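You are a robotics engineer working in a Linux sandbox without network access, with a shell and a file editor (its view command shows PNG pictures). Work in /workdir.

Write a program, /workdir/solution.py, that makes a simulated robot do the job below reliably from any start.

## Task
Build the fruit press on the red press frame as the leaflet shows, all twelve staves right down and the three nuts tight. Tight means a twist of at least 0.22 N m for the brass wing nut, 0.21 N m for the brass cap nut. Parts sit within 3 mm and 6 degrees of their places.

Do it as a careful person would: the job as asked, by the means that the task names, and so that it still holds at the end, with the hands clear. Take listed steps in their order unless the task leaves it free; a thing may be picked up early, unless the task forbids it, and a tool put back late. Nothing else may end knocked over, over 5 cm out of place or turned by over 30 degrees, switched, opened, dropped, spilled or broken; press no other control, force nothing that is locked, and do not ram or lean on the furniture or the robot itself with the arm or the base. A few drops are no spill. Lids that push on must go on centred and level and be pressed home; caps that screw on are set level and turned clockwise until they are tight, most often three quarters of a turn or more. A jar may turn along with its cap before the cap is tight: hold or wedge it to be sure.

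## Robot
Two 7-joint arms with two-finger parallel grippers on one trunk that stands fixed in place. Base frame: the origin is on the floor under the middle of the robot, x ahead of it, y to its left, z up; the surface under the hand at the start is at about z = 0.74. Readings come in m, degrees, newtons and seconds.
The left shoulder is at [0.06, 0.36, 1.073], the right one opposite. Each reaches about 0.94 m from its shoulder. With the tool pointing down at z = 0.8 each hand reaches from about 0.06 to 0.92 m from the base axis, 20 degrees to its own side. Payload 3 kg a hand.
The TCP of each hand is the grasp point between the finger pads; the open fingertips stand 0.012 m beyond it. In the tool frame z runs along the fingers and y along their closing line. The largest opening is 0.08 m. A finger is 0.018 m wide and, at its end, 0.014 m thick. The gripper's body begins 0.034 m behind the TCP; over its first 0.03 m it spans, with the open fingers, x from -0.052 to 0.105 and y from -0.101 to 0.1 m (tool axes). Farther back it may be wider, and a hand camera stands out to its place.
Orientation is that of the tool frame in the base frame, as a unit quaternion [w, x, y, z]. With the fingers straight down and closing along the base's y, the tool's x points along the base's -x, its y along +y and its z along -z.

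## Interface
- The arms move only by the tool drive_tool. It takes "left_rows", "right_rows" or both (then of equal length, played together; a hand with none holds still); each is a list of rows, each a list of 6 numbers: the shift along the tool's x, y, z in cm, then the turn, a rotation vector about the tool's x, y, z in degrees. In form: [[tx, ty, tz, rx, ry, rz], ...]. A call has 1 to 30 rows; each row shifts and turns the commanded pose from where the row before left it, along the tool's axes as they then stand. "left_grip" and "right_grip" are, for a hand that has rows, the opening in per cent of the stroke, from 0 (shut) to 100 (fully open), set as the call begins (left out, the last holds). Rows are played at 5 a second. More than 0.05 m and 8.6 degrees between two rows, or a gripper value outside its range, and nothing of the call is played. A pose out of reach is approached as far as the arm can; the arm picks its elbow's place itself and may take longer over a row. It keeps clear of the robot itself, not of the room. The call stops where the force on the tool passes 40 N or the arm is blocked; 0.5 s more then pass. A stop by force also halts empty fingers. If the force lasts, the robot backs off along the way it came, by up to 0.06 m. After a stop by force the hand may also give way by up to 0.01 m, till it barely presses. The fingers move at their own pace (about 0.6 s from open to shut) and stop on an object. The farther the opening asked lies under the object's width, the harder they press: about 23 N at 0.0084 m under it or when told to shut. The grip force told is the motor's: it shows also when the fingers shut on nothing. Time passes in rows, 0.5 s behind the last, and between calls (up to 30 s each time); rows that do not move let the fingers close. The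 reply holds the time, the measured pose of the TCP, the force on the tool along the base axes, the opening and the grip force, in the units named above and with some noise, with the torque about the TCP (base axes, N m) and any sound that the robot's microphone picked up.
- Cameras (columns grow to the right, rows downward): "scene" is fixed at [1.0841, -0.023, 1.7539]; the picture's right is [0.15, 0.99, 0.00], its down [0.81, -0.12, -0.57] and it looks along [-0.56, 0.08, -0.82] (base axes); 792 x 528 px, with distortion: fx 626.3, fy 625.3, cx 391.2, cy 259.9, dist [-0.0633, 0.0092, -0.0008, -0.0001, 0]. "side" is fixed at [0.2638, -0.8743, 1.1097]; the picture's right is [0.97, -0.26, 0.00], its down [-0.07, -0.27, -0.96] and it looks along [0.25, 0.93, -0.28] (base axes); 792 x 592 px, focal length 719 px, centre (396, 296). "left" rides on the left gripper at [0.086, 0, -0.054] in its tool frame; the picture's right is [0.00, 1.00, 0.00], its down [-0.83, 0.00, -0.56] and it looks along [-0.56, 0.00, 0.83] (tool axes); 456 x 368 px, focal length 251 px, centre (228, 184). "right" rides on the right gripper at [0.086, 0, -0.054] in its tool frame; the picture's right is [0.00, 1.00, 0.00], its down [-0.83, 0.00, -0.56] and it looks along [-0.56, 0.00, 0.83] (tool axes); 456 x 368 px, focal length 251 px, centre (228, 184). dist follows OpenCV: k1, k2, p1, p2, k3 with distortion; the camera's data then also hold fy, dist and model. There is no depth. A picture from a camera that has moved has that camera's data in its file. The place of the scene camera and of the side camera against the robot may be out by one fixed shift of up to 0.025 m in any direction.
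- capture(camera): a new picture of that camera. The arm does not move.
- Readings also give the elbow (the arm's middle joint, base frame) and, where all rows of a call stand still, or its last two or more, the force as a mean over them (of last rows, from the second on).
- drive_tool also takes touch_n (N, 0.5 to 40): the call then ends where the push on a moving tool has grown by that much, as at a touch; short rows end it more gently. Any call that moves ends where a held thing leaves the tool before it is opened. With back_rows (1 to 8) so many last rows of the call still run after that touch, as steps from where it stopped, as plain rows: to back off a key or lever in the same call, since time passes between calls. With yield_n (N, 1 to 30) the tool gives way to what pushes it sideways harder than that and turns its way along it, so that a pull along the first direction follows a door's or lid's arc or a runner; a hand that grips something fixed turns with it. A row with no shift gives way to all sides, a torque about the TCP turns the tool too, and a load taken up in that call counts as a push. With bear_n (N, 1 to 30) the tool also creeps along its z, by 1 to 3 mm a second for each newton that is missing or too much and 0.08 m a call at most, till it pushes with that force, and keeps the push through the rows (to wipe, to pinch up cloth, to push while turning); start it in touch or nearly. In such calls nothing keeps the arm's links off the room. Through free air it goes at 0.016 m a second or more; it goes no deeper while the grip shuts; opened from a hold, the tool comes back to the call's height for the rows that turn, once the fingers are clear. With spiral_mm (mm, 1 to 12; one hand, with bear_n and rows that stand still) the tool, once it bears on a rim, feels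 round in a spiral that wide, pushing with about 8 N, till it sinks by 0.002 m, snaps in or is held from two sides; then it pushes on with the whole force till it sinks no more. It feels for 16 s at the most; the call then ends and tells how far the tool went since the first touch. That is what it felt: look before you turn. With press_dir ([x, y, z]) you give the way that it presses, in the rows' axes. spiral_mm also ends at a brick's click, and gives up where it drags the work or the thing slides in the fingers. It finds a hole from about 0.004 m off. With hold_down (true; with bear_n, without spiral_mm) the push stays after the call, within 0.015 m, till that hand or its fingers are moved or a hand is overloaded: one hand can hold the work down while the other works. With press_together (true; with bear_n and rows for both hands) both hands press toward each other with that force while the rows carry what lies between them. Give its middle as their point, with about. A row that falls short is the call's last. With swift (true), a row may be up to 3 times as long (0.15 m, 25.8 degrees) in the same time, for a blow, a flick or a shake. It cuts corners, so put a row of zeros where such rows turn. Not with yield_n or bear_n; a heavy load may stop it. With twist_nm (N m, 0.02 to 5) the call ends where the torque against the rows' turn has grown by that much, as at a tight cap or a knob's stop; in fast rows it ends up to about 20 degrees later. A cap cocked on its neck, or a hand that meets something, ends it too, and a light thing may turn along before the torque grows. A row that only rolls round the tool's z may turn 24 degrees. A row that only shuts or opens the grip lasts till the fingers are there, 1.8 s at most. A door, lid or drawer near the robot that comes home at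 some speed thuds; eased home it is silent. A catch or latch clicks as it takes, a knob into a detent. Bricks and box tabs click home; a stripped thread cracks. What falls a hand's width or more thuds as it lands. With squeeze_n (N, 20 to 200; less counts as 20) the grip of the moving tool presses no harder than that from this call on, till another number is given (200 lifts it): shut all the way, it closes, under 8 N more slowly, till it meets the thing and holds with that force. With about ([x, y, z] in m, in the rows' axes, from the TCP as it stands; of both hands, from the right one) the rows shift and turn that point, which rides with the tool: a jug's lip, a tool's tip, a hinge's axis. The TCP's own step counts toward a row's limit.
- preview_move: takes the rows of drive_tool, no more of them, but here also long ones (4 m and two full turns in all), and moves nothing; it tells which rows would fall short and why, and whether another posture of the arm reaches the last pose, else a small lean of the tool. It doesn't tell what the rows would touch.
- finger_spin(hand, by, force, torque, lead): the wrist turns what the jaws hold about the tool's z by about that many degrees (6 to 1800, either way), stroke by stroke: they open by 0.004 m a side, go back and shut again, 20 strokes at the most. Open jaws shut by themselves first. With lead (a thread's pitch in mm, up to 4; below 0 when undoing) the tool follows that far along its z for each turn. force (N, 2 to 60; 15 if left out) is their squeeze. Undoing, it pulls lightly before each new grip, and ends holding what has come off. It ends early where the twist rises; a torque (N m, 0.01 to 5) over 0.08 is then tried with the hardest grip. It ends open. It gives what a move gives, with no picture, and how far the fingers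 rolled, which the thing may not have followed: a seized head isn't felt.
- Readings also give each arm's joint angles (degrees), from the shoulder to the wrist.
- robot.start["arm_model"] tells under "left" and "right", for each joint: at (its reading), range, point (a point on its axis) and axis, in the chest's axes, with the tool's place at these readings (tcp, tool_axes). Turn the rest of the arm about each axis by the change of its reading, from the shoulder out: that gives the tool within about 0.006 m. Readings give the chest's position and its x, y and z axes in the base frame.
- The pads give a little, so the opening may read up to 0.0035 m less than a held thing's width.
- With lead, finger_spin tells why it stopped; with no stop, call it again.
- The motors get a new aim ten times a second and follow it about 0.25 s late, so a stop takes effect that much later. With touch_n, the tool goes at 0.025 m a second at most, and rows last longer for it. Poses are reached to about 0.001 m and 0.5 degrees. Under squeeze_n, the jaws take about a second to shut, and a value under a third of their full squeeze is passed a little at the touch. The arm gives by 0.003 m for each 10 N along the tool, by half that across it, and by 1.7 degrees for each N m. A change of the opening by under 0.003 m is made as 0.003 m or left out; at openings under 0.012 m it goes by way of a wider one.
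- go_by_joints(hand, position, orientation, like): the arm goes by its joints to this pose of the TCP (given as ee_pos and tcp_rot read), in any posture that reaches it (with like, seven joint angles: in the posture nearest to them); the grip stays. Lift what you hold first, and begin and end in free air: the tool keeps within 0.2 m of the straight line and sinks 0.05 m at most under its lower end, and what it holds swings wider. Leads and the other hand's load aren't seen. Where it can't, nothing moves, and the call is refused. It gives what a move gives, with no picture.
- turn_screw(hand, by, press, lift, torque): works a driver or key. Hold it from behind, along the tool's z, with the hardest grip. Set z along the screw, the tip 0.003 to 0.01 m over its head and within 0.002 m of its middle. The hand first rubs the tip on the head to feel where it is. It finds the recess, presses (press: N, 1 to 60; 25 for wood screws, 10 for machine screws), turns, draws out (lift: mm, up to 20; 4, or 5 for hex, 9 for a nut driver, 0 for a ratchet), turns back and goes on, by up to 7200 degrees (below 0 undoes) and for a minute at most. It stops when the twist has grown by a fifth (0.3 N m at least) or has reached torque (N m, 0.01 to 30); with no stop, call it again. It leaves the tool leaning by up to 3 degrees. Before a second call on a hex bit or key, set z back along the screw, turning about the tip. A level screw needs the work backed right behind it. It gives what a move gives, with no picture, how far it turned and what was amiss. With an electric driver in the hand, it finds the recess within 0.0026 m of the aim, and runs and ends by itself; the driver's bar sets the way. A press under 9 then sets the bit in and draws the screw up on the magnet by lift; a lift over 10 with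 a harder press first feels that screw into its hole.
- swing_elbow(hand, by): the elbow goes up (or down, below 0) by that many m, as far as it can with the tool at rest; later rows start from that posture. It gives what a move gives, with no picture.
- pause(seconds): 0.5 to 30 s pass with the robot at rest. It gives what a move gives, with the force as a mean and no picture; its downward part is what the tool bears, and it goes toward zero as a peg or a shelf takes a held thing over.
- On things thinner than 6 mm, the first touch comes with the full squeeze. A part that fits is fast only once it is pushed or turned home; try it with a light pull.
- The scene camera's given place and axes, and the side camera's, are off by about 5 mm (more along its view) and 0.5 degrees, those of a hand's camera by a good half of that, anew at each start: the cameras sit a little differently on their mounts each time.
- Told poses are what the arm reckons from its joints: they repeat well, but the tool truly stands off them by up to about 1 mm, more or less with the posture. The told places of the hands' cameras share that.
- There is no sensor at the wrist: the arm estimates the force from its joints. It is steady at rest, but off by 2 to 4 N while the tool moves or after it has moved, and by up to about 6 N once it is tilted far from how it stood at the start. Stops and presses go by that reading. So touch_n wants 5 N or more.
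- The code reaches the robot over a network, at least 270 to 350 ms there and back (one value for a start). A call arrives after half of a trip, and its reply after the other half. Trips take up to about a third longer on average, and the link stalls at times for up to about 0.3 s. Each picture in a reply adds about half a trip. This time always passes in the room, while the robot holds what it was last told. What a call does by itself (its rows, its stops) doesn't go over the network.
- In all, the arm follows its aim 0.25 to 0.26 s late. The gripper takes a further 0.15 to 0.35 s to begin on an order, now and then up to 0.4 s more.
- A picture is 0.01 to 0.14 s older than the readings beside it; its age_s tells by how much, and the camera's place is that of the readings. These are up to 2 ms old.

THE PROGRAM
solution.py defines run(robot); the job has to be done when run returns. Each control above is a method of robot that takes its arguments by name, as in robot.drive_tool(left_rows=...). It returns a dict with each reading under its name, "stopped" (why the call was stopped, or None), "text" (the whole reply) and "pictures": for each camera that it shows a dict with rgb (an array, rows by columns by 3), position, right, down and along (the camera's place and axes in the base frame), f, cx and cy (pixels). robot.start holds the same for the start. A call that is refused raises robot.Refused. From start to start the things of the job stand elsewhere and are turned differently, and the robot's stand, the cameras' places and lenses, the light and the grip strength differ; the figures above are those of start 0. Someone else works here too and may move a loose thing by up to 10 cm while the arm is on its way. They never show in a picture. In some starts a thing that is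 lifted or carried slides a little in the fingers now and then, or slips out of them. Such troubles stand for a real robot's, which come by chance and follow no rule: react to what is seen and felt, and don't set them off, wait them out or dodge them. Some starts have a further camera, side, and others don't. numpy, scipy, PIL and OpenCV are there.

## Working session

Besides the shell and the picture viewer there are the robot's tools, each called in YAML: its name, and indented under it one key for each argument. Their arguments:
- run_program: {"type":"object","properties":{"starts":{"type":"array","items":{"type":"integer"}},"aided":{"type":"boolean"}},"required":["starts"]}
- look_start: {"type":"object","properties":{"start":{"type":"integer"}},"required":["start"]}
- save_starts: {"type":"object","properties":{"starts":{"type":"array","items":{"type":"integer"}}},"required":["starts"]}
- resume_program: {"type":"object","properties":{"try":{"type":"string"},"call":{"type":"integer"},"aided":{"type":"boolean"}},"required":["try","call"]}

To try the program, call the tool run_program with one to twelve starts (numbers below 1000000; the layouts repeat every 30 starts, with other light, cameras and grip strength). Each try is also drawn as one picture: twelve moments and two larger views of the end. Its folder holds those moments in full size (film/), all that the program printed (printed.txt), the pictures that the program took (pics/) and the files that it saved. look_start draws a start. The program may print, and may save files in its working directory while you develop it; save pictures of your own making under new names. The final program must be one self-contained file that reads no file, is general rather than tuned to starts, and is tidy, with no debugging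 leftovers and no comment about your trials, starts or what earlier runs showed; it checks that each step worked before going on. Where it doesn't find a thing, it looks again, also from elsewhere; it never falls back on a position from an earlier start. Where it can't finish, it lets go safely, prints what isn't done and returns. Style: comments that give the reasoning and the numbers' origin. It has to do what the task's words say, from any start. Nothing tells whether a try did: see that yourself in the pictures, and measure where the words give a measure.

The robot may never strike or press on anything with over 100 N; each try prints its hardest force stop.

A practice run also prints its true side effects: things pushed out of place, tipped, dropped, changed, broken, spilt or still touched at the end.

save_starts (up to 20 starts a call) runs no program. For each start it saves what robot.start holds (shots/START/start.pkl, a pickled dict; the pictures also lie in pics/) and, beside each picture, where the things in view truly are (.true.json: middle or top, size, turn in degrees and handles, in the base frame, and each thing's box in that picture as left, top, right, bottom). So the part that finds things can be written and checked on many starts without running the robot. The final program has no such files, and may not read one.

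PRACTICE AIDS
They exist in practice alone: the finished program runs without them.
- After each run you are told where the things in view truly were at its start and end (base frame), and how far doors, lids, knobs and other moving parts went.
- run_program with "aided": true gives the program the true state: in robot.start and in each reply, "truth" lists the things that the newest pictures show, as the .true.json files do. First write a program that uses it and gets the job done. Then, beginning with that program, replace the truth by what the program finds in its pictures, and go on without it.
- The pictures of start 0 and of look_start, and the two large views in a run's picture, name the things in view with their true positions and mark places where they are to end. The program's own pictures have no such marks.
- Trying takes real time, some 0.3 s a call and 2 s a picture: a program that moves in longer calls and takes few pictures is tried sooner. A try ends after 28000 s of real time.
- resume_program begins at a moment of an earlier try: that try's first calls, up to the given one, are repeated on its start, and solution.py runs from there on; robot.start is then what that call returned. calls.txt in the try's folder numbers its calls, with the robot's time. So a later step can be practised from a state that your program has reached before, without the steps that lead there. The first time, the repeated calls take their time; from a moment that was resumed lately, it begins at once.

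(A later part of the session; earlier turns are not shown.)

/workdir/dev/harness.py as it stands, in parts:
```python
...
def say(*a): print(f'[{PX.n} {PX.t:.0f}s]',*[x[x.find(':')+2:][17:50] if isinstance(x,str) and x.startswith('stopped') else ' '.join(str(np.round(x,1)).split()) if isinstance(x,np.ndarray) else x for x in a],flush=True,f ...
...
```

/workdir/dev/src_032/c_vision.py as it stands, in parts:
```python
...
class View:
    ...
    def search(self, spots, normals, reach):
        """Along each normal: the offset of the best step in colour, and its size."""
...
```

```bash
cd /workdir; ls . dev | head -120; python3 - <<'E'
import re,glob,collections
rows=[]
for f in sorted(glob.glob('runs/0[23][0-9]_*/say.txt')):
    if int(f[5:8])<26: continue
    for l in open(f):
        m=re.search(r"spot (.+?) \[('.*')\] (.*)",l)
        if m:
            c=[tuple(map(float,x.split('/'))) for x in re.findall(r"'([\d./]+)'",m.group(2))]
            rows.append((m.group(1),f[5:-8],l.split(']')[0],c,m.group(3)))
for kind in ('collar','wing nut','cap nut','handle'):
    print(kind)
    for k,f,t,c,d in rows:
        if k==kind:
            e,col=c[0]
            mark=0.43 if k=='handle' else 0.48
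            if not (min((e+col)/2,e)>mark or (e>0.72 and col>0.1)): print('  ',f,t,c,d)
E
```

```text
.:
__pycache__
dev
pics
runs
shots
solution.py
src
start0
v

dev:
ba.py
base.py
build.sh
cov.py
crop.py
dry.py
ed.py
ex1.py
ex2.py
ex3.py
ex4.py
ex5.py
ex6.py
ex7.py
ex8.py
f1.json
f1.py
f2.json
f2.py
f3.json
f3.py
f4.py
f5.py
final.sh
geo.py
harness.py
last.sh
layouts.pkl
layouts.py
lib.py
m1.py
ortho.py
res.sh
sfit.py
sheet.py
show.py
src_026
src_029
src_032
src_ctx3
src_ctx4
src_ctx5
src_ctx9a
t1.py
t10.py
t11.py
t12.py
t13.py
t14.py
t15.py
t16.py
t17.py
t18.py
t19.py
t2.py
t20.py
t21.py
t22.py
t23.py
t24.py
t26.py
t27.py
t28.py
t29.py
t3.py
t4.py
t5.py
t6.py
t7.py
t8.py
t9.py
tr.sh
tw.py
x23.py
x24.py
x25.py
x26.py
zo.py
zoom.py
collar
   026_start32 [207 548s [(0.77, 0.01)] [-0.1 0.3 0.2 0. -0. 8. ]
   026_start32 [224 599s [(0.79, 0.02)] [-0.1 -0.3 0.1 -0. -0. -8. ]
   026_start32 [241 648s [(0.79, 0.01)] [-0.3 -0.3 0.2 0. -0. 0.4]
   026_start32 [258 698s [(0.8, 0.01)] [-0.1 -0.2 0.2 0. -0. 4. ]
   026_start32 [305 821s [(0.77, 0.03)] [-0.3 -0.4 0.1 0. -0. 0.2]
   026_start38 [240 617s [(0.72, 0.06)] [-0.7 0.2 -0. -0. 0. 8. ]
   026_start45 [36 103s [(0.75, 0.0)] [ 3.3 -2. 0.1 0. 0. 4. ]
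   026_start52 [239 607s [(0.09, 0.0)] [-3.4 9.7 -0. -0. -0. -0. ]
   026_start57 [253 664s [(0.73, 0.01)] [-2.4 1. 0.2 0. 0. -4. ]
   029_start42 [313 803s [(0.78, 0.0), (0.12, 0.29)] [ 0. 0.2 0. -0. 0. -4. ]
   029_start44 [253 630s [(0.7, 0.0), (0.1, 0.29)] [ 0.5 -1. -0.3 0. 0. -4. ]
   029_start44 [277 700s [(0.71, 0.0), (0.13, 0.31)] [ 0.1 -0.8 -0.2 0.4 0. 11.3]
   029_start44 [301 771s [(0.74, 0.0), (0.14, 0.32)] [ 0.2 -0.3 -0.3 0. 0. -4. ]
   029_start47 [254 651s [(0.71, 0.01)] [-0.3 1.1 0.3 -0. -0. 4. ]
   029_start47 [273 709s [(0.69, 0.01)] [ 0.1 0.1 0.2 -0. -0. 8. ]
   029_start47 [347 901s [(0.0, 0.0)] [ 5.8 1.7 -0.1 -0.1 -0.1 -4. ]
   029_start48 [298 763s [(0.78, 0.0), (0.08, 0.09)] [-0.4 -0.1 -0.1 -0. -0. -0. ]
   032_start53 [273 658s [(0.74, 0.0)] [-0.5 0.3 0. 0. -0. 8. ]
   032_start53 [298 726s [(0.74, 0.0)] [-0.1 -0.4 0.3 -0. -0. -4.3]
   032_start53 [322 792s [(0.73, 0.0)] [-0.2 -0.4 0.3 -0. -0. -4. ]
   032_start53 [347 859s [(0.73, 0.0)] [-0.4 -0.5 0.3 -0. -0. -4. ]
   032_start53 [371 924s [(0.73, 0.0)] [-0.4 -0.4 0.2 -0. -0. 4. ]
   032_start53 [395 989s [(0.71, 0.0)] [-0.2 -0.5 0.3 0. -0. -4. ]
   032_start53 [419 1055s [(0.73, 0.0)] [-0. -0.4 0.4 -0.1 -0.1 -5.1]
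   032_start53 [443 1121s [(0.73, 0.0)] [-0.1 -0.1 0.3 0. -0. -4. ]
   032_start53 [467 1186s [(0.73, 0.0)] [-0.1 -0.5 0.3 -0. 0. 4. ]
   032_start53 [492 1252s [(0.72, 0.0)] [-0.8 -0.1 0.3 0. -0. -3.9]
   032_start53 [516 1317s [(0.74, 0.0)] [-0.5 -0.2 0.2 -0.1 -0.1 -5.5]
   032_start53 [540 1382s [(0.71, 0.0)] [-0.5 -0.3 0.2 -0. -0. 8. ]
   032_start53 [591 1496s [(0.73, 0.0), (0.0, 0.34), (0.0, 0.31)] [-0.2 0.5 0. -0. -0. 4. ]
   032_start53 [615 1560s [(0.72, 0.0), (0.0, 0.31), (0.0, 0.27)] [-0.6 0.1 0.2 -0. -0. -0.4]
   032_start53 [639 1623s [(0.75, 0.0), (0.0, 0.32), (0.0, 0.32)] [ 0. -0. 0.2 -0. -0. 8. ]
   032_start53 [663 1686s [(0.75, 0.0), (0.01, 0.31), (0.0, 0.3)] [-0.3 0.1 0.1 -0.1 -0.1 -5.2]
   032_start53 [686 1750s [(0.76, 0.0), (0.01, 0.33), (0.0, 0.32)] [-0.4 0. 0.2 -0. -0. -4. ]
   032_start53 [711 1815s [(0.71, 0.0), (0.01, 0.34), (0.0, 0.25)] [-0.1 0.1 0.2 -0. -0. -0. ]
   032_start53 [736 1882s [(0.72, 0.0), (0.01, 0.31), (0.0, 0.27)] [-0.1 -0. 0.2 -0. -0. -4. ]
   032_start53 [760 1946s [(0.72, 0.0), (0.0, 0.35), (0.0, 0.26)] [-0.2 -0. 0.1 0.1 0. 7.8]
   032_start53 [785 2015s [(0.73, 0.0), (0.01, 0.27), (0.01, 0.26)] [-0.1 -0.3 0.3 -0. -0. -4. ]
   032_start53 [809 2080s [(0.69, 0.0), (0.01, 0.33), (0.01, 0.26)] [-0.2 -0.3 0.4 -0. 0. 2.2]
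   032_start53 [834 2147s [(0.73, 0.01), (0.02, 0.28), (0.01, 0.23)] [ 0. -0.2 0.2 -0.1 -0. -4.5]
   032_start53 [858 2212s [(0.75, 0.0), (0.0, 0.33), (0.0, 0.31)] [-0.3 -0.1 0.2 -0. -0.1 -4.6]
   032_start58 [252 595s [(0.81, 0.0)] [-0.2 0.2 0.1 0. -0. -4. ]
   032_start58 [271 645s [(0.78, 0.0)] [-0.2 -0.1 0.3 -0. -0. 4. ]
   032_start58 [291 693s [(0.76, 0.08), (0.78, 0.08)] [-0.6 0.1 0.6 0.6 1.4 -0.6]
   032_start58 [310 742s [(0.77, 0.0)] [ 0. -0.3 0.1 0.1 0. 4.1]
   032_start58 [329 792s [(0.76, 0.0)] [-0.1 -0.2 0.5 -0. -0. -0. ]
   032_start58 [350 841s [(0.77, 0.0)] [-0.3 0.1 0.3 0.1 0. 4. ]
   032_start58 [370 890s [(0.8, 0.01)] [-0.4 -0. 0.4 -0. -0. -8. ]
   032_start59 [249 601s [(0.72, 0.0), (0.04, 0.21)] [-0.3 -0. 0.3 0. -0. 4. ]
   032_start59 [265 643s [(0.77, 0.0), (0.04, 0.21)] [-0.2 0.2 0.2 -0. 0. -0. ]
   032_start59 [281 687s [(0.69, 0.0)] [-0.5 0.2 0.3 0. 0.1 1.6]
   032_start59 [297 730s [(0.75, 0.0)] [-0.1 0.1 0.5 0. 0. 8.1]
   032_start59 [313 771s [(0.76, 0.0)] [ 0.1 -0.1 0.4 0. 0. 8. ]
   032_start59 [329 813s [(0.66, 0.0)] [ 0. 0.2 -0. 0.1 0.3 7.4]
   032_start59 [345 854s [(0.62, 0.0), (0.03, 0.19)] [-1.1 -0.2 0.4 0.3 0.4 9.2]
   032_start59 [361 896s [(0.75, 0.0)] [ 0. 0.2 0.5 0. 0. -4. ]
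   032_start59 [377 938s [(0.71, 0.0)] [-0.4 -0.1 0.2 0. -0. -8. ]
   032_start59 [393 979s [(0.75, 0.0), (0.02, 0.18)] [-0.2 -0.2 0.5 0. -0. -4. ]
   032_start59 [409 1022s [(0.74, 0.0), (0.03, 0.23)] [-0.2 -0. 0.2 0. -0. -8. ]
   032_start59 [425 1063s [(0.61, 0.0), (0.02, 0.22)] [-1.2 0.4 0.3 0.4 0.3 7.1]
   032_start74 [301 711s [(0.76, 0.0), (0.05, 0.52), (0.1, 0.27)] [ 0.6 -0.8 0.1 0. -0. 0. ]
   032_start74 [325 776s [(0.73, 0.0), (0.01, 0.38), (0.13, 0.25)] [-0.6 0.1 -0.3 0. 0. 4. ]
   032_start74 [353 853s [(0.74, 0.0), (0.09, 0.53), (0.12, 0.25)] [-0.8 0.2 -0.1 0. 0. 0. ]
   032_start74 [380 928s [(0.71, 0.0), (0.07, 0.53), (0.13, 0.26)] [-1. 0.6 -0.1 0. 0. -4. ]
   032_start74 [404 994s [(0.73, 0.0), (0.05, 0.51), (0.12, 0.23)] [-0.6 0.1 -0.1 0. 0. 4. ]
   032_start74 [430 1062s [(0.68, 0.0), (0.07, 0.41), (0.02, 0.46)] [-0.5 -0. -0.1 0.2 0.1 6. ]
   032_start74 [454 1128s [(0.75, 0.0), (0.02, 0.4), (0.13, 0.25)] [-0.8 0.1 -0.3 0. 0. 0. ]
   032_start74 [481 1203s [(0.7, 0.0), (0.03, 0.5), (0.12, 0.24)] [-0.5 0.3 -0.1 0. 0. 4. ]
   032_start74 [505 1268s [(0.7, 0.0), (0.09, 0.52), (0.01, 0.46)] [-0.8 0.4 -0.6 0.1 0. 1.2]
   032_start74 [529 1333s [(0.75, 0.0), (0.05, 0.4), (0.12, 0.24)] [-0.6 0.1 -0.2 0. 0. 4. ]
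   032_start74 [553 1398s [(0.69, 0.0), (0.05, 0.5), (0.12, 0.23)] [-0.7 -0.1 -0.3 0.3 0. 7.6]
   032_start74 [576 1461s [(0.78, 0.0), (0.03, 0.52), (0.14, 0.27)] [-0.8 0.4 -0.2 0. 0. 4. ]
wing nut
   026_start32 [515 1270s [(0.19, 0.48), (0.66, 0.85)] [11.6 -9.6 2.6 -1.3 4.1 17. ]
   026_start38 [282 722s [(0.31, 0.54), (0.8, 0.85)] [-18. -1.1 -2.6 -1.2 -2.1 17. ]
   026_start38 [424 1017s [(0.23, 0.45), (0.76, 0.88)] [-13.9 -10.6 5.2 -1.1 -2.1 -16.9]
   026_start38 [437 1046s [(0.47, 0.45), (0.66, 0.64)] [ 0.5 0.5 0.1 -0. 0. 161.5]
   026_start39 [289 783s [(0.29, 0.59), (0.75, 0.87)] [ -9.6 -0.2 12.1 -4.6 37.4 -16. ]
   026_start52 [324 809s [(0.05, 0.0)] [-14.6 0. 2.1 -0.8 5.6 -17. ]
   026_start52 [496 1210s [(0.5, 0.43), (0.74, 0.67)] [ -0.5 1.4 0. 0. 0. -158.6]
   026_start57 [307 790s [(0.04, 0.0)] [ 13.9 0. 2.1 0.6 -3.9 -17. ]
   026_start57 [330 864s [(0.38, 0.57), (0.83, 0.84)] [ 12.2 0.2 17.7 6. -40.8 -16.2]
   026_start57 [357 918s [(0.19, 0.0)] [12.1 0.1 2.2 0. 0.6 0. ]
   026_start57 [511 1273s [(0.43, 0.43), (0.71, 0.65)] [ -0.8 0.2 0.1 -0. -0. 156.8]
   029_start30 [476 1081s [(0.12, 0.0)] [ 3. 0.1 -9. 0. 4.9 -0. ]
   029_start30 [521 1190s [(0.16, 0.0)] [ -6.3 -0.1 -11.5 0. -7.4 0. ]
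   029_start30 [556 1301s [(0.27, 0.31), (0.77, 0.82)] [-14.8 -0. 13.4 13.3 39.6 -62.8]
   029_start35 [301 732s [(0.32, 0.59), (0.66, 0.87)] [-13.1 -1. 6.2 -1.5 -3.6 -21.3]
   029_start35 [318 769s [(0.39, 0.44), (0.69, 0.63)] [ 0.3 0.4 0.1 -0. 0. 19. ]
   029_start36 [319 772s [(0.3, 0.29), (0.32, 0.38)] [ 8.3 -1.7 0.1 5.5 -35.9 -16.5]
   029_start36 [365 884s [(0.45, 0.48), (0.43, 0.48)] [-1.2 -0.1 -1.4 -0. 6.1 -0. ]
   029_start37 [445 998s [(0.29, 0.41), (0.72, 0.82)] [ 4.9 -12.6 9.7 1.1 -6.7 -53.9]
   029_start37 [459 1029s [(0.46, 0.7), (0.69, 0.83)] [ -0.4 -1.3 -0.2 -0. 0. -23.5]
   029_start41 [416 1007s [(0.31, 0.61), (0.66, 0.87)] [-14.5 -2.3 3.1 2.2 -1.4 -19.5]
   029_start41 [432 1043s [(0.45, 0.5), (0.66, 0.64)] [-0.2 1.3 -0. -0. 0. 18.1]
   029_start42 [371 935s [(0.48, 0.42), (0.71, 0.62)] [-0.3 0.5 -0.1 0. -0. 16.9]
   029_start42 [1604 4263s [(0.42, 0.74), (0.41, 0.73)] [-0. -0.2 -0.4 0. 0.4 -0. ]
   029_start46 [45 115s [(0.16, 0.22), (0.85, 0.89)] [-25.5 -10.3 5.9 -3.9 -2.8 -16.9]
   029_start46 [539 1227s [(0.47, 0.4), (0.67, 0.61)] [ 0.2 1.2 -0. 0. -0. 157.6]
   029_start47 [439 1121s [(0.23, 0.39), (0.68, 0.87)] [15.3 -9.5 6.1 -3.5 0.2 17. ]
   029_start47 [494 1256s [(0.3, 0.38), (0.64, 0.86)] [-4.6 -8.4 8.5 90.8 -3.6 23.1]
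   029_start48 [524 1256s [(0.08, 0.0)] [-3.5 -0. 4.8 -0. -0.2 17. ]
   029_start48 [585 1419s [(0.46, 0.44), (0.73, 0.63)] [ -0.2 1.2 0.1 0. 0. 161.3]
   029_start49 [345 803s [(0.2, 0.31), (0.73, 0.87)] [ 11.5 -2.6 21.7 -2.5 -42.4 14.7]
   029_start49 [360 835s [(0.43, 0.43), (0.66, 0.62)] [ 0.3 0.2 0.2 0. -0.1 -157.6]
   032_start50 [450 1014s [(0.04, 0.0), (0.38, 0.34)] [16.3 -0. 62.8 12.9 86.1 13.6]
   032_start50 [502 1140s [(0.47, 0.43), (0.66, 0.64)] [ 0. 0.5 0. -0. -0. 20.2]
   032_start53 [983 2498s [(0.46, 0.65), (0.72, 0.77)] [ -0.6 2.7 -0.3 -0. 0. -22.5]
   032_start53 [1108 2752s [(0.07, 0.0), (0.59, 0.76)] [ 0.8 0.4 105.6 9.3 62. 15.3]
   032_start53 [1123 2792s [(0.29, 0.68), (0.76, 0.76)] [-12.1 -6.5 -0.9 -9.2 5.6 16.6]
   032_start53 [1162 2868s [(0.45, 0.38)] [ 2.7 -0.5 -12.3 -0.5 3.1 -17. ]
   032_start73 [483 1137s [(0.47, 0.47), (0.77, 0.64)] [ 0.1 0.2 -0. -0. -0. 18.8]
   032_start77 [337 846s [(0.31, 0.43), (0.71, 0.86)] [ 13.6 -10. 4.1 -2.7 0.8 17. ]
   032_start77 [477 1124s [(0.03, 0.0), (0.73, 0.78)] [ 33. -41.7 0.4 -0. -0. 6.5]
   032_start79 [321 793s [(0.52, 0.41), (0.76, 0.63)] [ 0. 0.4 -0.1 -0. -0. 155.6]
cap nut
   029_start48 [813 1961s [(0.44, 0.72), (0.37, 0.73)] [-2.5 -3.4 3.3 -6.6 4.8 0.1]
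   029_start48 [890 2153s [(0.44, 0.77), (0.48, 0.62), (0.47, 0.62)] [ -3.3 1.1 -10.8 5.8 -7. -2.6]
   032_start74 [975 2296s [(0.01, 0.0), (0.78, 0.82)] [-21.5 91.8 2.1 0. -0. 3.5]
   032_start74 [1034 2428s [(0.32, 0.19), (0.39, 0.79), (0.35, 0.77)] [ 18.2 8.4 5.5 81.1 -80.3 -61.1]
handle
```

```bash
cd /workdir; grep -h "left the tool" runs/0{26,29,32}*/log.txt | sed 's/.*gap \([0-9.]*\).*\(stopped[^|]*\)|/\1 \2/' | cut -c1-260 | head -50; sed -n '/\[4[01][0-9] /p' runs/032_start51/say.txt | cut -c1-220
```

```text
0.0 stopped in row 15 (left hand): the held thing left the tool; the commanded pose is now the measured one  ['heard: thud']
0.0 stopped in row 11 (right hand): the held thing left the tool; the commanded pose is now the measured one  []
0.0 stopped in row 12 (right hand): the held thing left the tool; the commanded pose is now the measured one  ['hardest press of base, trunk or arm so far: 45 N', 'stops so far: 2']
0.0 stopped in row 12 (right hand): the held thing left the tool; the commanded pose is now the measured one  ['hardest press of base, trunk or arm so far: 45 N', 'stops so far: 2']
0.0 stopped in row 11 (right hand): the held thing left the tool; the commanded pose is now the measured one  ['hardest press of base, trunk or arm so far: 45 N', 'stops so far: 2']
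0.0 stopped in row 6 (right hand): the held thing left the tool; the commanded pose is now the measured one  []
0.0 stopped in row 5 (left hand): the held thing left the tool; the commanded pose is now the measured one  []
0.0 stopped in row 12 (right hand): the held thing left the tool; the commanded pose is now the measured one  []
0.0 stopped in row 11 (right hand): the held thing left the tool; the commanded pose is now the measured one  []
0.0 stopped in row 10 (left hand): the held thing left the tool; the commanded pose is now the measured one  []
0.0 stopped in row 11 (left hand): the held thing left the tool; the commanded pose is now the measured one  []
0.0 stopped in row 5 (left hand): the held thing left the tool; the commanded pose is now the measured one  []
0.0 stopped in row 16 (right hand): the held thing left the tool; the commanded pose is now the measured one  ['heard: thud']
0.0 stopped in row 4 (right hand): the held thing left the tool; the commanded pose is now the measured one  []
0.0 stopped in row 20 (left hand): the held thing left the tool; the commanded pose is now the measured one  []
0.0 stopped in row 3 (left hand): the held thing left the tool; the commanded pose is now the measured one  []
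0.0151 stopped in row 18 (right hand): the held thing left the tool; the commanded pose is now the measured one  []
0.0 stopped in row 3 (left hand): the held thing left the tool; the commanded pose is now the measured one  []
0.0 stopped in row 3 (right hand): the held thing left the tool; the commanded pose is now the measured one  []
0.0 stopped in row 3 (right hand): the held thing left the tool; the commanded pose is now the measured one  []
0.0 stopped in row 10 (right hand): the held thing left the tool; the commanded pose is now the measured one  []
0.0 stopped in row 9 (right hand): the held thing left the tool; the commanded pose is now the measured one  []
0.0 stopped in row 3 (right hand): the held thing left the tool; the commanded pose is now the measured one  []
0.0 stopped in row 3 (left hand): the held thing left the tool; the commanded pose is now the measured one  []
0.0 stopped in row 7 (right hand): the held thing left the tool; the commanded pose is now the measured one  ['heard: thud']
0.0 stopped in row 8 (right hand): the held thing left the tool; the commanded pose is now the measured one  []
0.0 stopped in row 6 (right hand): the held thing left the tool; the commanded pose is now the measured one  ['heard: thud']
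0.0 stopped in row 13 (right hand): the held thing left the tool; the commanded pose is now the measured one  ['heard: thud']
0.0 stopped in row 1 (left hand): the held thing left the tool; the commanded pose is now the measured one  []
0.0 stopped in row 3 (right hand): the held thing left the tool; the commanded pose is now the measured one  []
0.0245 stopped in row 6 (left hand): the held thing left the tool; the commanded pose is now the measured one  ['heard: thud']
0.004 stopped in row 5 (left hand): the held thing left the tool; the commanded pose is now the measured one  ['stops so far: 1, the hardest at 40 N']
0.0 stopped in row 3 (left hand): the held thing left the tool; the commanded pose is now the measured one  []
0.0 stopped in row 3 (right hand): the held thing left the tool; the commanded pose is now the measured one  []
0.0 stopped in row 1 (right hand): the held thing left the tool; the commanded pose is now the measured one  []
[408 952s] spot handle ['0.64/0.51'] [-0.1 0.3 0.1 0. 0. -0.3]
[408 952s] spot cap nut ['0.74/0.74'] [ 1.3 -0.6 0. -0. 0. -4.5]
[408 952s] spot wing nut ['0.76/0.62'] [ 0.3 -0.2 -0.1 -0. -0. 0.4]
[408 952s] guess wing nut [-82.8 41.9 9.8] tilt 81 0.78/0.70
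[419 984s] close 3 [-83.9 42.2 8.6] tilt 90 0.70/0.47
[419 984s] TROUBLE no hand can take the wing nut to its seat
```

```bash
cd /workdir; grep -h "grasp" runs/0{26,29,32}*/say.txt -B3 | grep -E "pick .*rough True|grasp" | grep -A1 "rough True" | grep -v '^--' | cut -c1-170
```

```text
[694 1758s] pick wing nut right 1.17/1.22 rough True slant False lean 0 yaw -115 -> 45 tilt 0 -> 0 
[700 1778s] grasp [ 0.5 -0.3 0.4] gap 0.0151 of 0.0169 [-0.8 0.2 0.6] 27.9
[273 733s] pick collar right 0.91/1.06 rough True slant False lean 10 yaw 30 -> -0 tilt 0 -> 10 
[279 758s] grasp [0.1 1.3 0.2] gap 0.0211 of 0.0240 [ 0.1 -0.6 1.3] 39.2
[320 857s] pick collar left 2.92/3.05 rough True slant False lean 34 yaw 80 -> -0 tilt 0 -> 22 
[325 878s] grasp [-0.2 0.4 0.3] gap 0.0211 of 0.0240 [-0.1 -0.3 0.7] 39.6
[502 1237s] pick wing nut left 1.17/1.35 rough True slant False lean 0 yaw -69 -> -45 tilt 90 -> 90 
[507 1253s] grasp [ 0.3 -0.5 0.5] gap 0.0102 of 0.0109 [0.6 1. 1.6] 38.9
[226 577s] pick collar left 1.56/1.80 rough True slant True lean 34 yaw -160 -> 0 tilt 0 -> 22 
[231 596s] grasp [-0.5 -0.5 0.1] gap 0.0213 of 0.0240 [-0.2 -0.9 1.2] 27.1
[269 688s] pick wing nut left 1.12/1.44 rough True slant False lean 0 yaw -92 -> -135 tilt 90 -> 90 
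[274 704s] grasp [ 0.5 0. -0.3] gap 0.01 of 0.0109 [ 0.2 -0.5 2.9] 26.6
[410 979s] pick wing nut right 1.61/1.86 rough True slant False lean 10 yaw 44 -> 45 tilt 90 -> 90 
[416 1000s] grasp [ 0.6 -0.7 0. ] gap 0.0124 of 0.0131 [-1.1 1.1 1.3] 26.8
[219 580s] pick collar left 1.12/1.26 rough True slant False lean 20 yaw -80 -> -45 tilt 0 -> 20 
[225 627s] grasp [0.7 0.2 0.7] gap 0.0228 of 0.0240 [ 1.9 -0.9 1.7] 29.9
[274 744s] pick wing nut right 1.93/2.32 rough True slant False lean 0 yaw -51 -> -90 tilt 90 -> 90 
[280 763s] grasp [-0.4 -0.2 0.1] gap 0.0099 of 0.0163 [-0.6 -1.9 1.7] 29.9
[420 1053s] pick wing nut left 1.50/1.68 rough True slant False lean 48 yaw -156 -> -45 tilt 0 -> 22 
[426 1075s] grasp [-0.3 0.4 -0.2] gap 0.0403 of 0.0417 [-1.3 -0.2 2. ] 29.4
[22 42s] pick collar right 1.69/1.91 rough True slant True lean 48 yaw 150 -> -45 tilt 0 -> 22 
[27 79s] grasp [ 0.2 0. -0.6] gap 0.0221 of 0.0240 [-0.4 1.5 -0.1] 37.1
[51 138s] pick wing nut left 1.66/2.04 rough True slant False lean 10 yaw -122 -> 45 tilt 90 -> 90 
[57 165s] grasp [-0.1 -0.4 0.6] gap 0.012 of 0.0131 [-1.8 0.6 1.3] 37.5
[356 904s] pick collar right 1.85/1.94 rough True slant False lean 0 yaw -2 -> 45 tilt 0 -> 0 
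[361 922s] grasp [-0.6 0.1 -0.2] gap 0.0211 of 0.0240 [ 0.6 -0.8 0.4] 36.8
[514 1241s] pick wing nut left 1.73/1.88 rough True slant False lean 34 yaw 162 -> -45 tilt 0 -> 22 
[519 1260s] grasp [-0.9 0.3 0.4] gap 0.0403 of 0.0417 [-2.7 2. 0.2] 37.0
[212 548s] pick collar right 0.63/0.72 rough True slant False lean 20 yaw -10 -> 45 tilt 0 -> 20 
[217 564s] grasp [-0.2 0.2 -0.8] gap 0.0 of 0.0240 [ 2.2 -1.8 1.4] 26.9
[298 755s] pick wing nut left 1.17/1.49 rough True slant False lean 0 yaw -46 -> -135 tilt 90 -> 90 
[303 769s] grasp [ 0.2 0.1 -0.1] gap 0.0 of 0.0109 [ 1. -1.5 1.1] 22.6
[332 836s] pick wing nut right 1.27/1.56 rough True slant False lean 48 yaw 130 -> 135 tilt 90 -> 22 
[337 857s] grasp [ 0.1 -0.7 -0.8] gap 0.0386 of 0.0410 [2.9 0.5 1.2] 33.4
[466 1120s] pick wing nut left 1.79/2.15 rough True slant False lean 10 yaw -124 -> 45 tilt 90 -> 90 
[473 1152s] grasp [ 0.5 -0.3 0.1] gap 0.012 of 0.0131 [ 1. -1.6 1. ] 34.3
[212 561s] pick collar left 0.62/0.73 rough True slant False lean 10 yaw -60 -> -45 tilt 0 -> 10 
[218 584s] grasp [ 0.8 -0.1 -0.8] gap 0.0228 of 0.0240 [0.2 0.4 0.5] 39.4
[239 627s] pick collar left 1.32/1.50 rough True slant True lean 48 yaw 160 -> 0 tilt 0 -> 22 
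[244 642s] grasp [-1. -1.1 0.1] gap 0.0212 of 0.0240 [-0.7 1. 1.5] 40.2
[281 732s] pick wing nut left 1.11/1.41 rough True slant False lean 0 yaw -99 -> -135 tilt 90 -> 90 
[286 749s] grasp [-0.4 -0.6 0.1] gap 0.0 of 0.0109 [0. 1.2 0.1] 28.9
[315 816s] pick wing nut right 1.75/2.07 rough True slant False lean 0 yaw -34 -> 45 tilt 90 -> 90 
[321 842s] grasp [0.2 0.2 0.2] gap 0.01 of 0.0163 [-0.9 -0.1 -0.6] 40.2
[483 1197s] pick wing nut left 2.01/2.52 rough True slant False lean 34 yaw -160 -> -90 tilt 90 -> 90 
[489 1223s] grasp [-0.1 -0.1 0.5] gap 0.0404 of 0.0416 [0. 0.9 1.7] 40.2
[269 645s] pick collar right 1.02/1.13 rough True slant False lean 20 yaw 130 -> 45 tilt 0 -> 20 
[277 671s] grasp [-0.6 -0.2 -0.6] gap 0.0231 of 0.0240 [-0.9 0. -0.2] 27.5
[443 1009s] pick wing nut right 1.27/1.58 rough True slant False lean 0 yaw 93 -> 135 tilt 90 -> 90 
[449 1029s] grasp [-0.5 0. -0.2] gap 0.0 of 0.0109 [-2.3 0. -1.1] 19.4
[486 1112s] pick wing nut right 1.15/1.55 rough True slant False lean 0 yaw 38 -> 135 tilt 90 -> 90 
[492 1134s] grasp [-0.4 0.2 -0.1] gap 0.0 of 0.0109 [-1.5 0.3 -0.3] 13.4
[538 1238s] pick wing nut right 4.64/4.90 rough True slant True lean 48 yaw -119 -> 45 tilt 90 -> 90 [-20. 0. 3.]
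[545 1277s] grasp [-0.6 0.4 0.1] gap 0.0099 of 0.0236 [ 0.2 -3.2 -2.4] 26.8
[469 1064s] pick wing nut right 1.37/1.58 rough True slant False lean 0 yaw 28 -> 45 tilt 90 -> 90 
[477 1091s] grasp [-0.4 -0.2 0.6] gap 0.0349 of 0.0361 [ 1.6 -1.2 1.7] 32.1
[284 689s] pick wing nut left 1.62/1.88 rough True slant False lean 10 yaw -43 -> -45 tilt 90 -> 90 
[292 713s] grasp [-0.3 -0.2 -0.1] gap 0.0123 of 0.0131 [-1.5 -1.2 -0.7] 24.0
[436 1000s] pick wing nut left 1.29/1.61 rough True slant False lean 0 yaw 4 -> -0 tilt 90 -> 90 
[442 1025s] grasp [ 0.3 -0. 0.3] gap 0.0351 of 0.0361 [-2.3 -0.5 -0.1] 23.9
[269 651s] pick collar right 0.89/0.98 rough True slant True lean 20 yaw -10 -> 45 tilt 0 -> 20 
[278 679s] grasp [-0.1 0.3 -0.1] gap 0.023 of 0.0240 [0.1 2.6 1.2] 22.7
[301 726s] pick wing nut left 1.55/1.93 rough True slant False lean 10 yaw -47 -> 45 tilt 90 -> 92 
[309 751s] grasp [0.2 0.3 0.1] gap 0.0403 of 0.0410 [ 0.4 -1.2 0.8] 22.8
[334 804s] pick wing nut left 1.50/1.86 rough True slant False lean 0 yaw -144 -> -135 tilt 120 -> 90 
[339 825s] grasp [ 0.5 -0.4 -0.5] gap 0.0409 of 0.0417 [ 0. -0.8 1.3] 22.8
[380 920s] pick wing nut left 1.48/1.82 rough True slant False lean 0 yaw -3 -> -135 tilt 120 -> 91 
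[386 945s] grasp [-0.3 -0.2 0.8] gap 0.0409 of 0.0417 [ 0.1 -1.2 1.2] 23.2
[526 1234s] pick wing nut left 1.00/1.19 rough True slant False lean 48 yaw -160 -> -45 tilt 0 -> 22 
[533 1254s] grasp [ 0.4 -0.2 -0.1] gap 0.0409 of 0.0416 [ 1.3 -2.4 -0.6] 23.6
[262 615s] pick collar left 0.66/0.79 rough True slant False lean 20 yaw 10 -> -45 tilt 0 -> 20 
[269 635s] grasp [-0.3 -0. 0.2] gap 0.0214 of 0.0240 [-0.1 -0.4 -0.2] 44.3
[427 952s] pick wing nut left 2.15/2.53 rough True slant True lean 34 yaw -124 -> 45 tilt 90 -> 90 
[434 974s] grasp [ 0. -0. 0.3] gap 0.0122 of 0.0131 [-0.1 -0.5 -1.1] 44.0
[398 961s] pick wing nut left 1.62/1.87 rough True slant False lean 10 yaw -39 -> -45 tilt 90 -> 90 
[407 988s] grasp [ 0.2 0.3 -0.3] gap 0.0125 of 0.0131 [-1.2 1. 1.4] 21.5
[310 791s] pick collar right 0.71/0.81 rough True slant False lean 20 yaw 140 -> 45 tilt 0 -> 20 
[316 810s] grasp [ 0.7 -0.3 0. ] gap 0.0228 of 0.0240 [0. 0. 1.7] 36.3
[339 858s] pick wing nut right 1.48/1.90 rough True slant False lean 0 yaw -176 -> 135 tilt 90 -> 90 
[346 880s] grasp [-0.1 -0.2 0.2] gap 0.0405 of 0.0416 [-0.7 1.1 0.9] 37.3
[1580 4200s] pick wing nut left 1.51/1.96 rough True slant False lean 10 yaw -90 -> -135 tilt 90 -> 90 
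[1591 4233s] grasp [ 0.3 -0.7 0.4] gap 0.0407 of 0.0416 [1.9 3.1 2.5] 36.8
[1620 4300s] pick wing nut left 1.57/1.83 rough True slant False lean 10 yaw 42 -> -45 tilt 120 -> 91 
[1628 4328s] grasp [0.6 0.1 0.1] gap 0.0405 of 0.0416 [0.8 3.2 3.3] 36.7
[1803 4695s] pick cap nut right 0.78/0.89 rough True slant False lean 48 yaw 2 -> 0 tilt 0 -> 22 
[1809 4738s] grasp [-0. -0.1 0.1] gap 0.0267 of 0.0264 [-0.5 1.5 2.9] 37.3
[298 755s] pick collar left 0.89/1.00 rough True slant False lean 20 yaw -50 -> -45 tilt 0 -> 20 
[304 778s] grasp [0.6 1.2 0.9] gap 0.0222 of 0.0240 [-1.6 -0.5 -1. ] 38.1
[28 53s] pick wing nut right 1.56/1.82 rough True slant False lean 10 yaw 39 -> 45 tilt 90 -> 90 
[34 93s] grasp [ 1.1 -0.3 0.2] gap 0.0124 of 0.0131 [ 1. -0.1 0.8] 28.6
[333 789s] pick collar right 0.66/0.76 rough True slant False lean 10 yaw 10 -> 45 tilt 0 -> 10 
[342 814s] grasp [-0.9 0.1 -0.1] gap 0.0228 of 0.0240 [-0.2 -1. 1.9] 29.1
[364 858s] pick wing nut right 1.48/1.78 rough True slant False lean 0 yaw 125 -> 0 tilt 90 -> 90 
[371 880s] grasp [ 0.4 -0.4 -0. ] gap 0.0408 of 0.0416 [-0.9 -1.1 0.8] 29.2
[305 796s] pick collar right 2.42/2.61 rough True slant False lean 48 yaw 130 -> -0 tilt 0 -> 22 
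[312 817s] grasp [-0.8 0.1 0.1] gap 0.0227 of 0.0240 [-1.4 0.4 -0.9] 38.0
[363 935s] pick collar right 0.84/0.94 rough True slant False lean 20 yaw -11 -> 45 tilt 3 -> 21 
[370 959s] grasp [-0.4 -0.1 -0.3] gap 0.0211 of 0.0239 [-0.9 2.8 -0.1] 38.3
[424 1086s] pick wing nut right 1.49/1.78 rough True slant False lean 10 yaw 34 -> -45 tilt 90 -> 90 
[430 1103s] grasp [0.2 0. 1.1] gap 0.0125 of 0.0131 [-0.7 0.1 1.5] 37.6
[494 1256s] pick wing nut right 2.15/2.31 rough True slant False lean 48 yaw -162 -> 180 tilt 90 -> 22 
[499 1272s] grasp [-0.6 0.2 0.3] gap 0.0387 of 0.0410 [-1.8 0.5 -1.2] 38.1
[1020 2495s] pick cap nut right 1.10/1.17 rough True slant False lean 10 yaw -34 -> -0 tilt 78 -> 22 
[1025 2513s] grasp [0.7 0.3 0.5] gap 0.0278 of 0.0288 [-1.2 1.5 2.6] 38.0
[295 750s] pick collar right 2.08/2.20 rough True slant False lean 34 yaw -60 -> 0 tilt 0 -> 22 
[301 770s] grasp [ 0.6 -0.1 0.5] gap 0.0207 of 0.0240 [3.7 2.4 2.1] 43.4
[325 820s] pick collar left 0.64/0.77 rough True slant False lean 10 yaw -50 -> -45 tilt 0 -> 10 
[333 844s] grasp [-0.5 -0.9 -0.1] gap 0.0226 of 0.0240 [ 0.6 -0.1 3. ] 43.3
[490 1176s] pick wing nut left 1.33/1.57 rough True slant False lean 0 yaw 13 -> -45 tilt 90 -> 90 
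[497 1202s] grasp [0.5 0.4 0.5] gap 0.0 of 0.0109 [ 0.8 -1.1 2.1] 33.6
[729 1726s] pick cap nut right 0.81/0.91 rough True slant False lean 34 yaw 5 -> 0 tilt 0 -> 22 
[736 1772s] grasp [ 0.1 0.1 -0.1] gap 0.0266 of 0.0264 [ 0.3 0.2 -0.4] 42.8
[778 1865s] pick cap nut right 1.48/1.81 rough True slant False lean 34 yaw -26 -> 45 tilt 93 -> 91 
[787 1903s] grasp [-0.5 0.3 0.5] gap 0.0326 of 0.0337 [ 3.4 -0.7 2.1] 42.8
[797 1923s] pick cap nut right 1.04/1.11 rough True slant False lean 20 yaw 110 -> -0 tilt 90 -> 22 
[803 1940s] grasp [ 0.4 0.1 -0.3] gap 0.0278 of 0.0278 [1.6 1.2 1.1] 42.6
[828 1998s] pick cap nut right 1.05/1.13 rough True slant False lean 10 yaw -29 -> 0 tilt 76 -> 22 
[833 2016s] grasp [ 0.3 -0.5 -0. ] gap 0.0278 of 0.0288 [1.9 0.1 1.8] 43.5
[875 2107s] pick cap nut right 1.65/2.07 rough True slant False lean 20 yaw 1 -> -135 tilt 180 -> 106 
[881 2132s] grasp [ 0.2 -0.7 0.3] gap 0.0204 of 0.0220 [ 0.3 1.9 -0.9] 43.1
[905 2192s] pick cap nut right 1.05/1.21 rough True slant False lean 34 yaw 48 -> 135 tilt 77 -> 21 
[910 2214s] grasp [-0.6 -0.5 0.1] gap 0.0259 of 0.0268 [ 2.1 -0.6 1.6] 42.2
[268 621s] pick collar right 0.60/0.73 rough True slant False lean 10 yaw 140 -> 45 tilt 0 -> 10 
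[275 644s] grasp [-0.3 -0.3 0.1] gap 0.0214 of 0.0240 [-0.4 -0.4 2.2] 25.1
[329 761s] pick wing nut right 1.91/2.18 rough True slant False lean 0 yaw -61 -> 45 tilt 90 -> 90 
[335 783s] grasp [ 0.2 -0.1 -1. ] gap 0.0099 of 0.0163 [0. 0.3 1.4] 25.2
[28 50s] pick collar right 1.46/1.67 rough True slant True lean 48 yaw 140 -> -45 tilt 0 -> 22  
[34 91s] grasp [-0.4 -0. -0.2] gap 0.0229 of 0.0240 [ 0.1 1.3 -2. ] 32.7
[295 692s] pick wing nut right 1.35/1.62 rough True slant False lean 0 yaw 93 -> 0 tilt 90 -> 90  
[301 708s] grasp [ 0.2 0.4 -0.2] gap 0.0405 of 0.0416 [ 3. -1.1 0.6] 33.3
[471 1061s] pick wing nut left 1.33/3.48 rough True slant False lean 0 yaw 29 -> -45 tilt 90 -> 90  
[477 1083s] grasp [0.1 0.1 0.1] gap 0.0344 of 0.0361 [-1.8 1. 1.3] 32.6
[376 888s] pick wing nut left 1.47/1.71 rough True slant False lean 10 yaw -46 -> 0 tilt 90 -> 91  
[382 906s] grasp [-0.2 0.1 -0.1] gap 0.0346 of 0.0356 [0.5 1.2 1.9] 37.9
[27 50s] pick collar left 1.17/1.37 rough True slant False lean 10 yaw -130 -> -45 tilt 0 -> 10  
[36 101s] grasp [ 0.8 -0. -0.3] gap 0.0212 of 0.0240 [-0.6 -1.1 0.2] 23.3
[901 2304s] pick collar right 0.99/1.19 rough True slant True lean 34 yaw 120 -> 0 tilt 1 -> 23  
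[907 2324s] grasp [-0.2 0.4 0.1] gap 0.0216 of 0.0241 [-0.6 1.5 -3.2] 23.2
[953 2431s] pick wing nut left 1.24/1.47 rough True slant False lean 0 yaw -31 -> -90 tilt 90 -> 90  
[959 2448s] grasp [-0.2 0.5 -0.2] gap 0.0352 of 0.0361 [-0.8 0. 0.3] 23.2
[1108 2752s] pick wing nut left 1.44/1.75 rough True slant False lean 0 yaw -9 -> -0 tilt 90 -> 90  
[1113 2769s] grasp [-0.1 0.2 -0.3] gap 0.0192 of 0.0361 [0. 1.1 6. ] 23.1
[1123 2792s] pick wing nut left 1.13/1.24 rough True slant False lean 48 yaw -47 -> -45 tilt 90 -> 22  
[1128 2805s] grasp [-0.5 0.4 -0.1] gap 0.004 of 0.0410 [-2.6 0.5 0.8] 22.8
[283 676s] pick wing nut right 3.08/3.53 rough True slant False lean 48 yaw 113 -> -90 tilt 90 -> 90  
[289 698s] grasp [-0.2 0.5 0.5] gap 0.0363 of 0.0371 [ 2.6 -0.3 -0.3] 20.7
[437 1002s] pick wing nut right 0.61/0.70 rough True slant False lean 0 yaw 91 -> 45 tilt 0 -> 0  
[444 1024s] grasp [-0.7 -0.4 0.2] gap 0.0154 of 0.0169 [0.3 0.7 1.2] 21.0
[281 677s] pick collar left 1.27/1.43 rough True slant False lean 20 yaw 10 -> -45 tilt 0 -> 20  
[290 712s] grasp [ 0.2 -0. 0.6] gap 0.022 of 0.0240 [-0.9 -0.6 -0.4] 26.5
[348 845s] pick wing nut right 1.63/1.86 rough True slant False lean 10 yaw 44 -> -0 tilt 90 -> 91  
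[358 871s] grasp [ 0.8 -0.6 0.2] gap 0.0347 of 0.0356 [2. 1.6 0.7] 26.5
[498 1151s] pick wing nut right 0.74/0.91 rough True slant False lean 34 yaw 122 -> 0 tilt 0 -> 22  
[504 1172s] grasp [-1. 0.4 -0.1] gap 0.015 of 0.0169 [ 1.2 -0.4 -0.4] 26.4
[276 657s] pick wing nut left 1.20/1.43 rough True slant False lean 0 yaw -13 -> -45 tilt 90 -> 90  
[282 675s] grasp [ 0.5 -0.2 0.3] gap 0.0402 of 0.0416 [-0.7 0.3 0.4] 44.5
[425 965s] pick wing nut left 1.29/1.93 rough True slant False lean 0 yaw -121 -> -90 tilt 90 -> 90  
[431 982s] grasp [-0.2 -0.1 -0.8] gap 0.0402 of 0.0416 [ 1.3 -0.5 1.6] 44.6
[460 1137s] pick collar right 1.22/1.38 rough True slant False lean 34 yaw -69 -> 0 tilt 2 -> 23  
[466 1159s] grasp [-0.3 0.2 0.7] gap 0.0213 of 0.0241 [2.5 1.4 0.5] 33.8
[507 1250s] pick wing nut right 1.27/1.53 rough True slant False lean 0 yaw -1 -> -0 tilt 90 -> 90  
[513 1268s] grasp [ 1. 0.1 -0.1] gap 0.035 of 0.0361 [0. 1.7 2. ] 33.8
[263 653s] pick collar left 0.66/0.78 rough True slant False lean 10 yaw -0 -> -45 tilt 0 -> 10  
[272 682s] grasp [-0.2 -0. 0.5] gap 0.0224 of 0.0240 [-0.7 0.2 1.9] 39.1
[294 727s] pick wing nut right 1.69/2.12 rough True slant False lean 10 yaw 96 -> 180 tilt 90 -> 90  
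[303 756s] grasp [-0.1 -0.3 0.1] gap 0.0392 of 0.0401 [-0.5 1.6 -1.5] 38.3
[453 1063s] pick wing nut right 1.65/2.02 rough True slant False lean 10 yaw 47 -> 180 tilt 90 -> 89  
[459 1084s] grasp [-0.6 0.1 -0. ] gap 0.0347 of 0.0356 [ 0.6 0.5 -0.3] 38.3
[617 1554s] pick collar right 1.08/1.25 rough True slant True lean 48 yaw 150 -> 0 tilt 2 -> 22  
[623 1573s] grasp [-0. 0. -0.3] gap 0.0226 of 0.0241 [-0.8 -0.3 3.1] 19.5
[646 1620s] pick collar right 1.67/1.72 rough True slant False lean 0 yaw -30 -> 45 tilt 0 -> 0  
[652 1636s] grasp [-0.2 -0.5 -0.4] gap 0.0226 of 0.0240 [1.4 0.7 2.5] 20.0
[1018 2386s] pick cap nut right 1.76/2.18 rough True slant False lean 20 yaw 164 -> -90 tilt 179 -> 106  
[1023 2406s] grasp [0. 0. 0.1] gap 0.027 of 0.0264 [1.3 0.5 2.2] 20.0
[1050 2466s] pick cap nut right 1.18/1.25 rough True slant False lean 10 yaw -69 -> 0 tilt 74 -> 23  
[1055 2482s] grasp [-0. -0.4 0.5] gap 0.0282 of 0.0288 [2.7 0.6 2.3] 19.6
[1107 2588s] pick cap nut right 1.31/1.39 rough True slant False lean 20 yaw -30 -> -0 tilt 93 -> 23  
[1112 2606s] grasp [-0. -0.2 0.5] gap 0.0267 of 0.0274 [ 0.4 -1. 2.1] 20.2
[291 734s] pick collar right 2.36/2.55 rough True slant False lean 48 yaw 120 -> -0 tilt 0 -> 22  
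[297 753s] grasp [0.2 0.3 0.2] gap 0.0208 of 0.0240 [ 0.4 -0.1 1.7] 42.8
[322 810s] pick wing nut right 1.47/1.76 rough True slant False lean 10 yaw 35 -> -45 tilt 90 -> 90  
[328 828s] grasp [-0. 0. 0.5] gap 0.0125 of 0.0131 [ 0.9 -0.2 1.7] 43.5
[25 47s] pick wing nut right 1.77/2.31 rough True slant True lean 20 yaw 139 -> -135 tilt 90 -> 89  
[31 83s] grasp [-0. -0.1 -0.2] gap 0.0343 of 0.0356 [-2. 1.2 -0.5] 38.5
[243 589s] pick collar right 0.55/1.66 rough True slant False lean 10 yaw 140 -> -135 tilt 0 -> 10  
[250 623s] grasp [ 0.1 0.1 -0.8] gap 0.0214 of 0.0240 [-0.2 2. -1.1] 38.7
```

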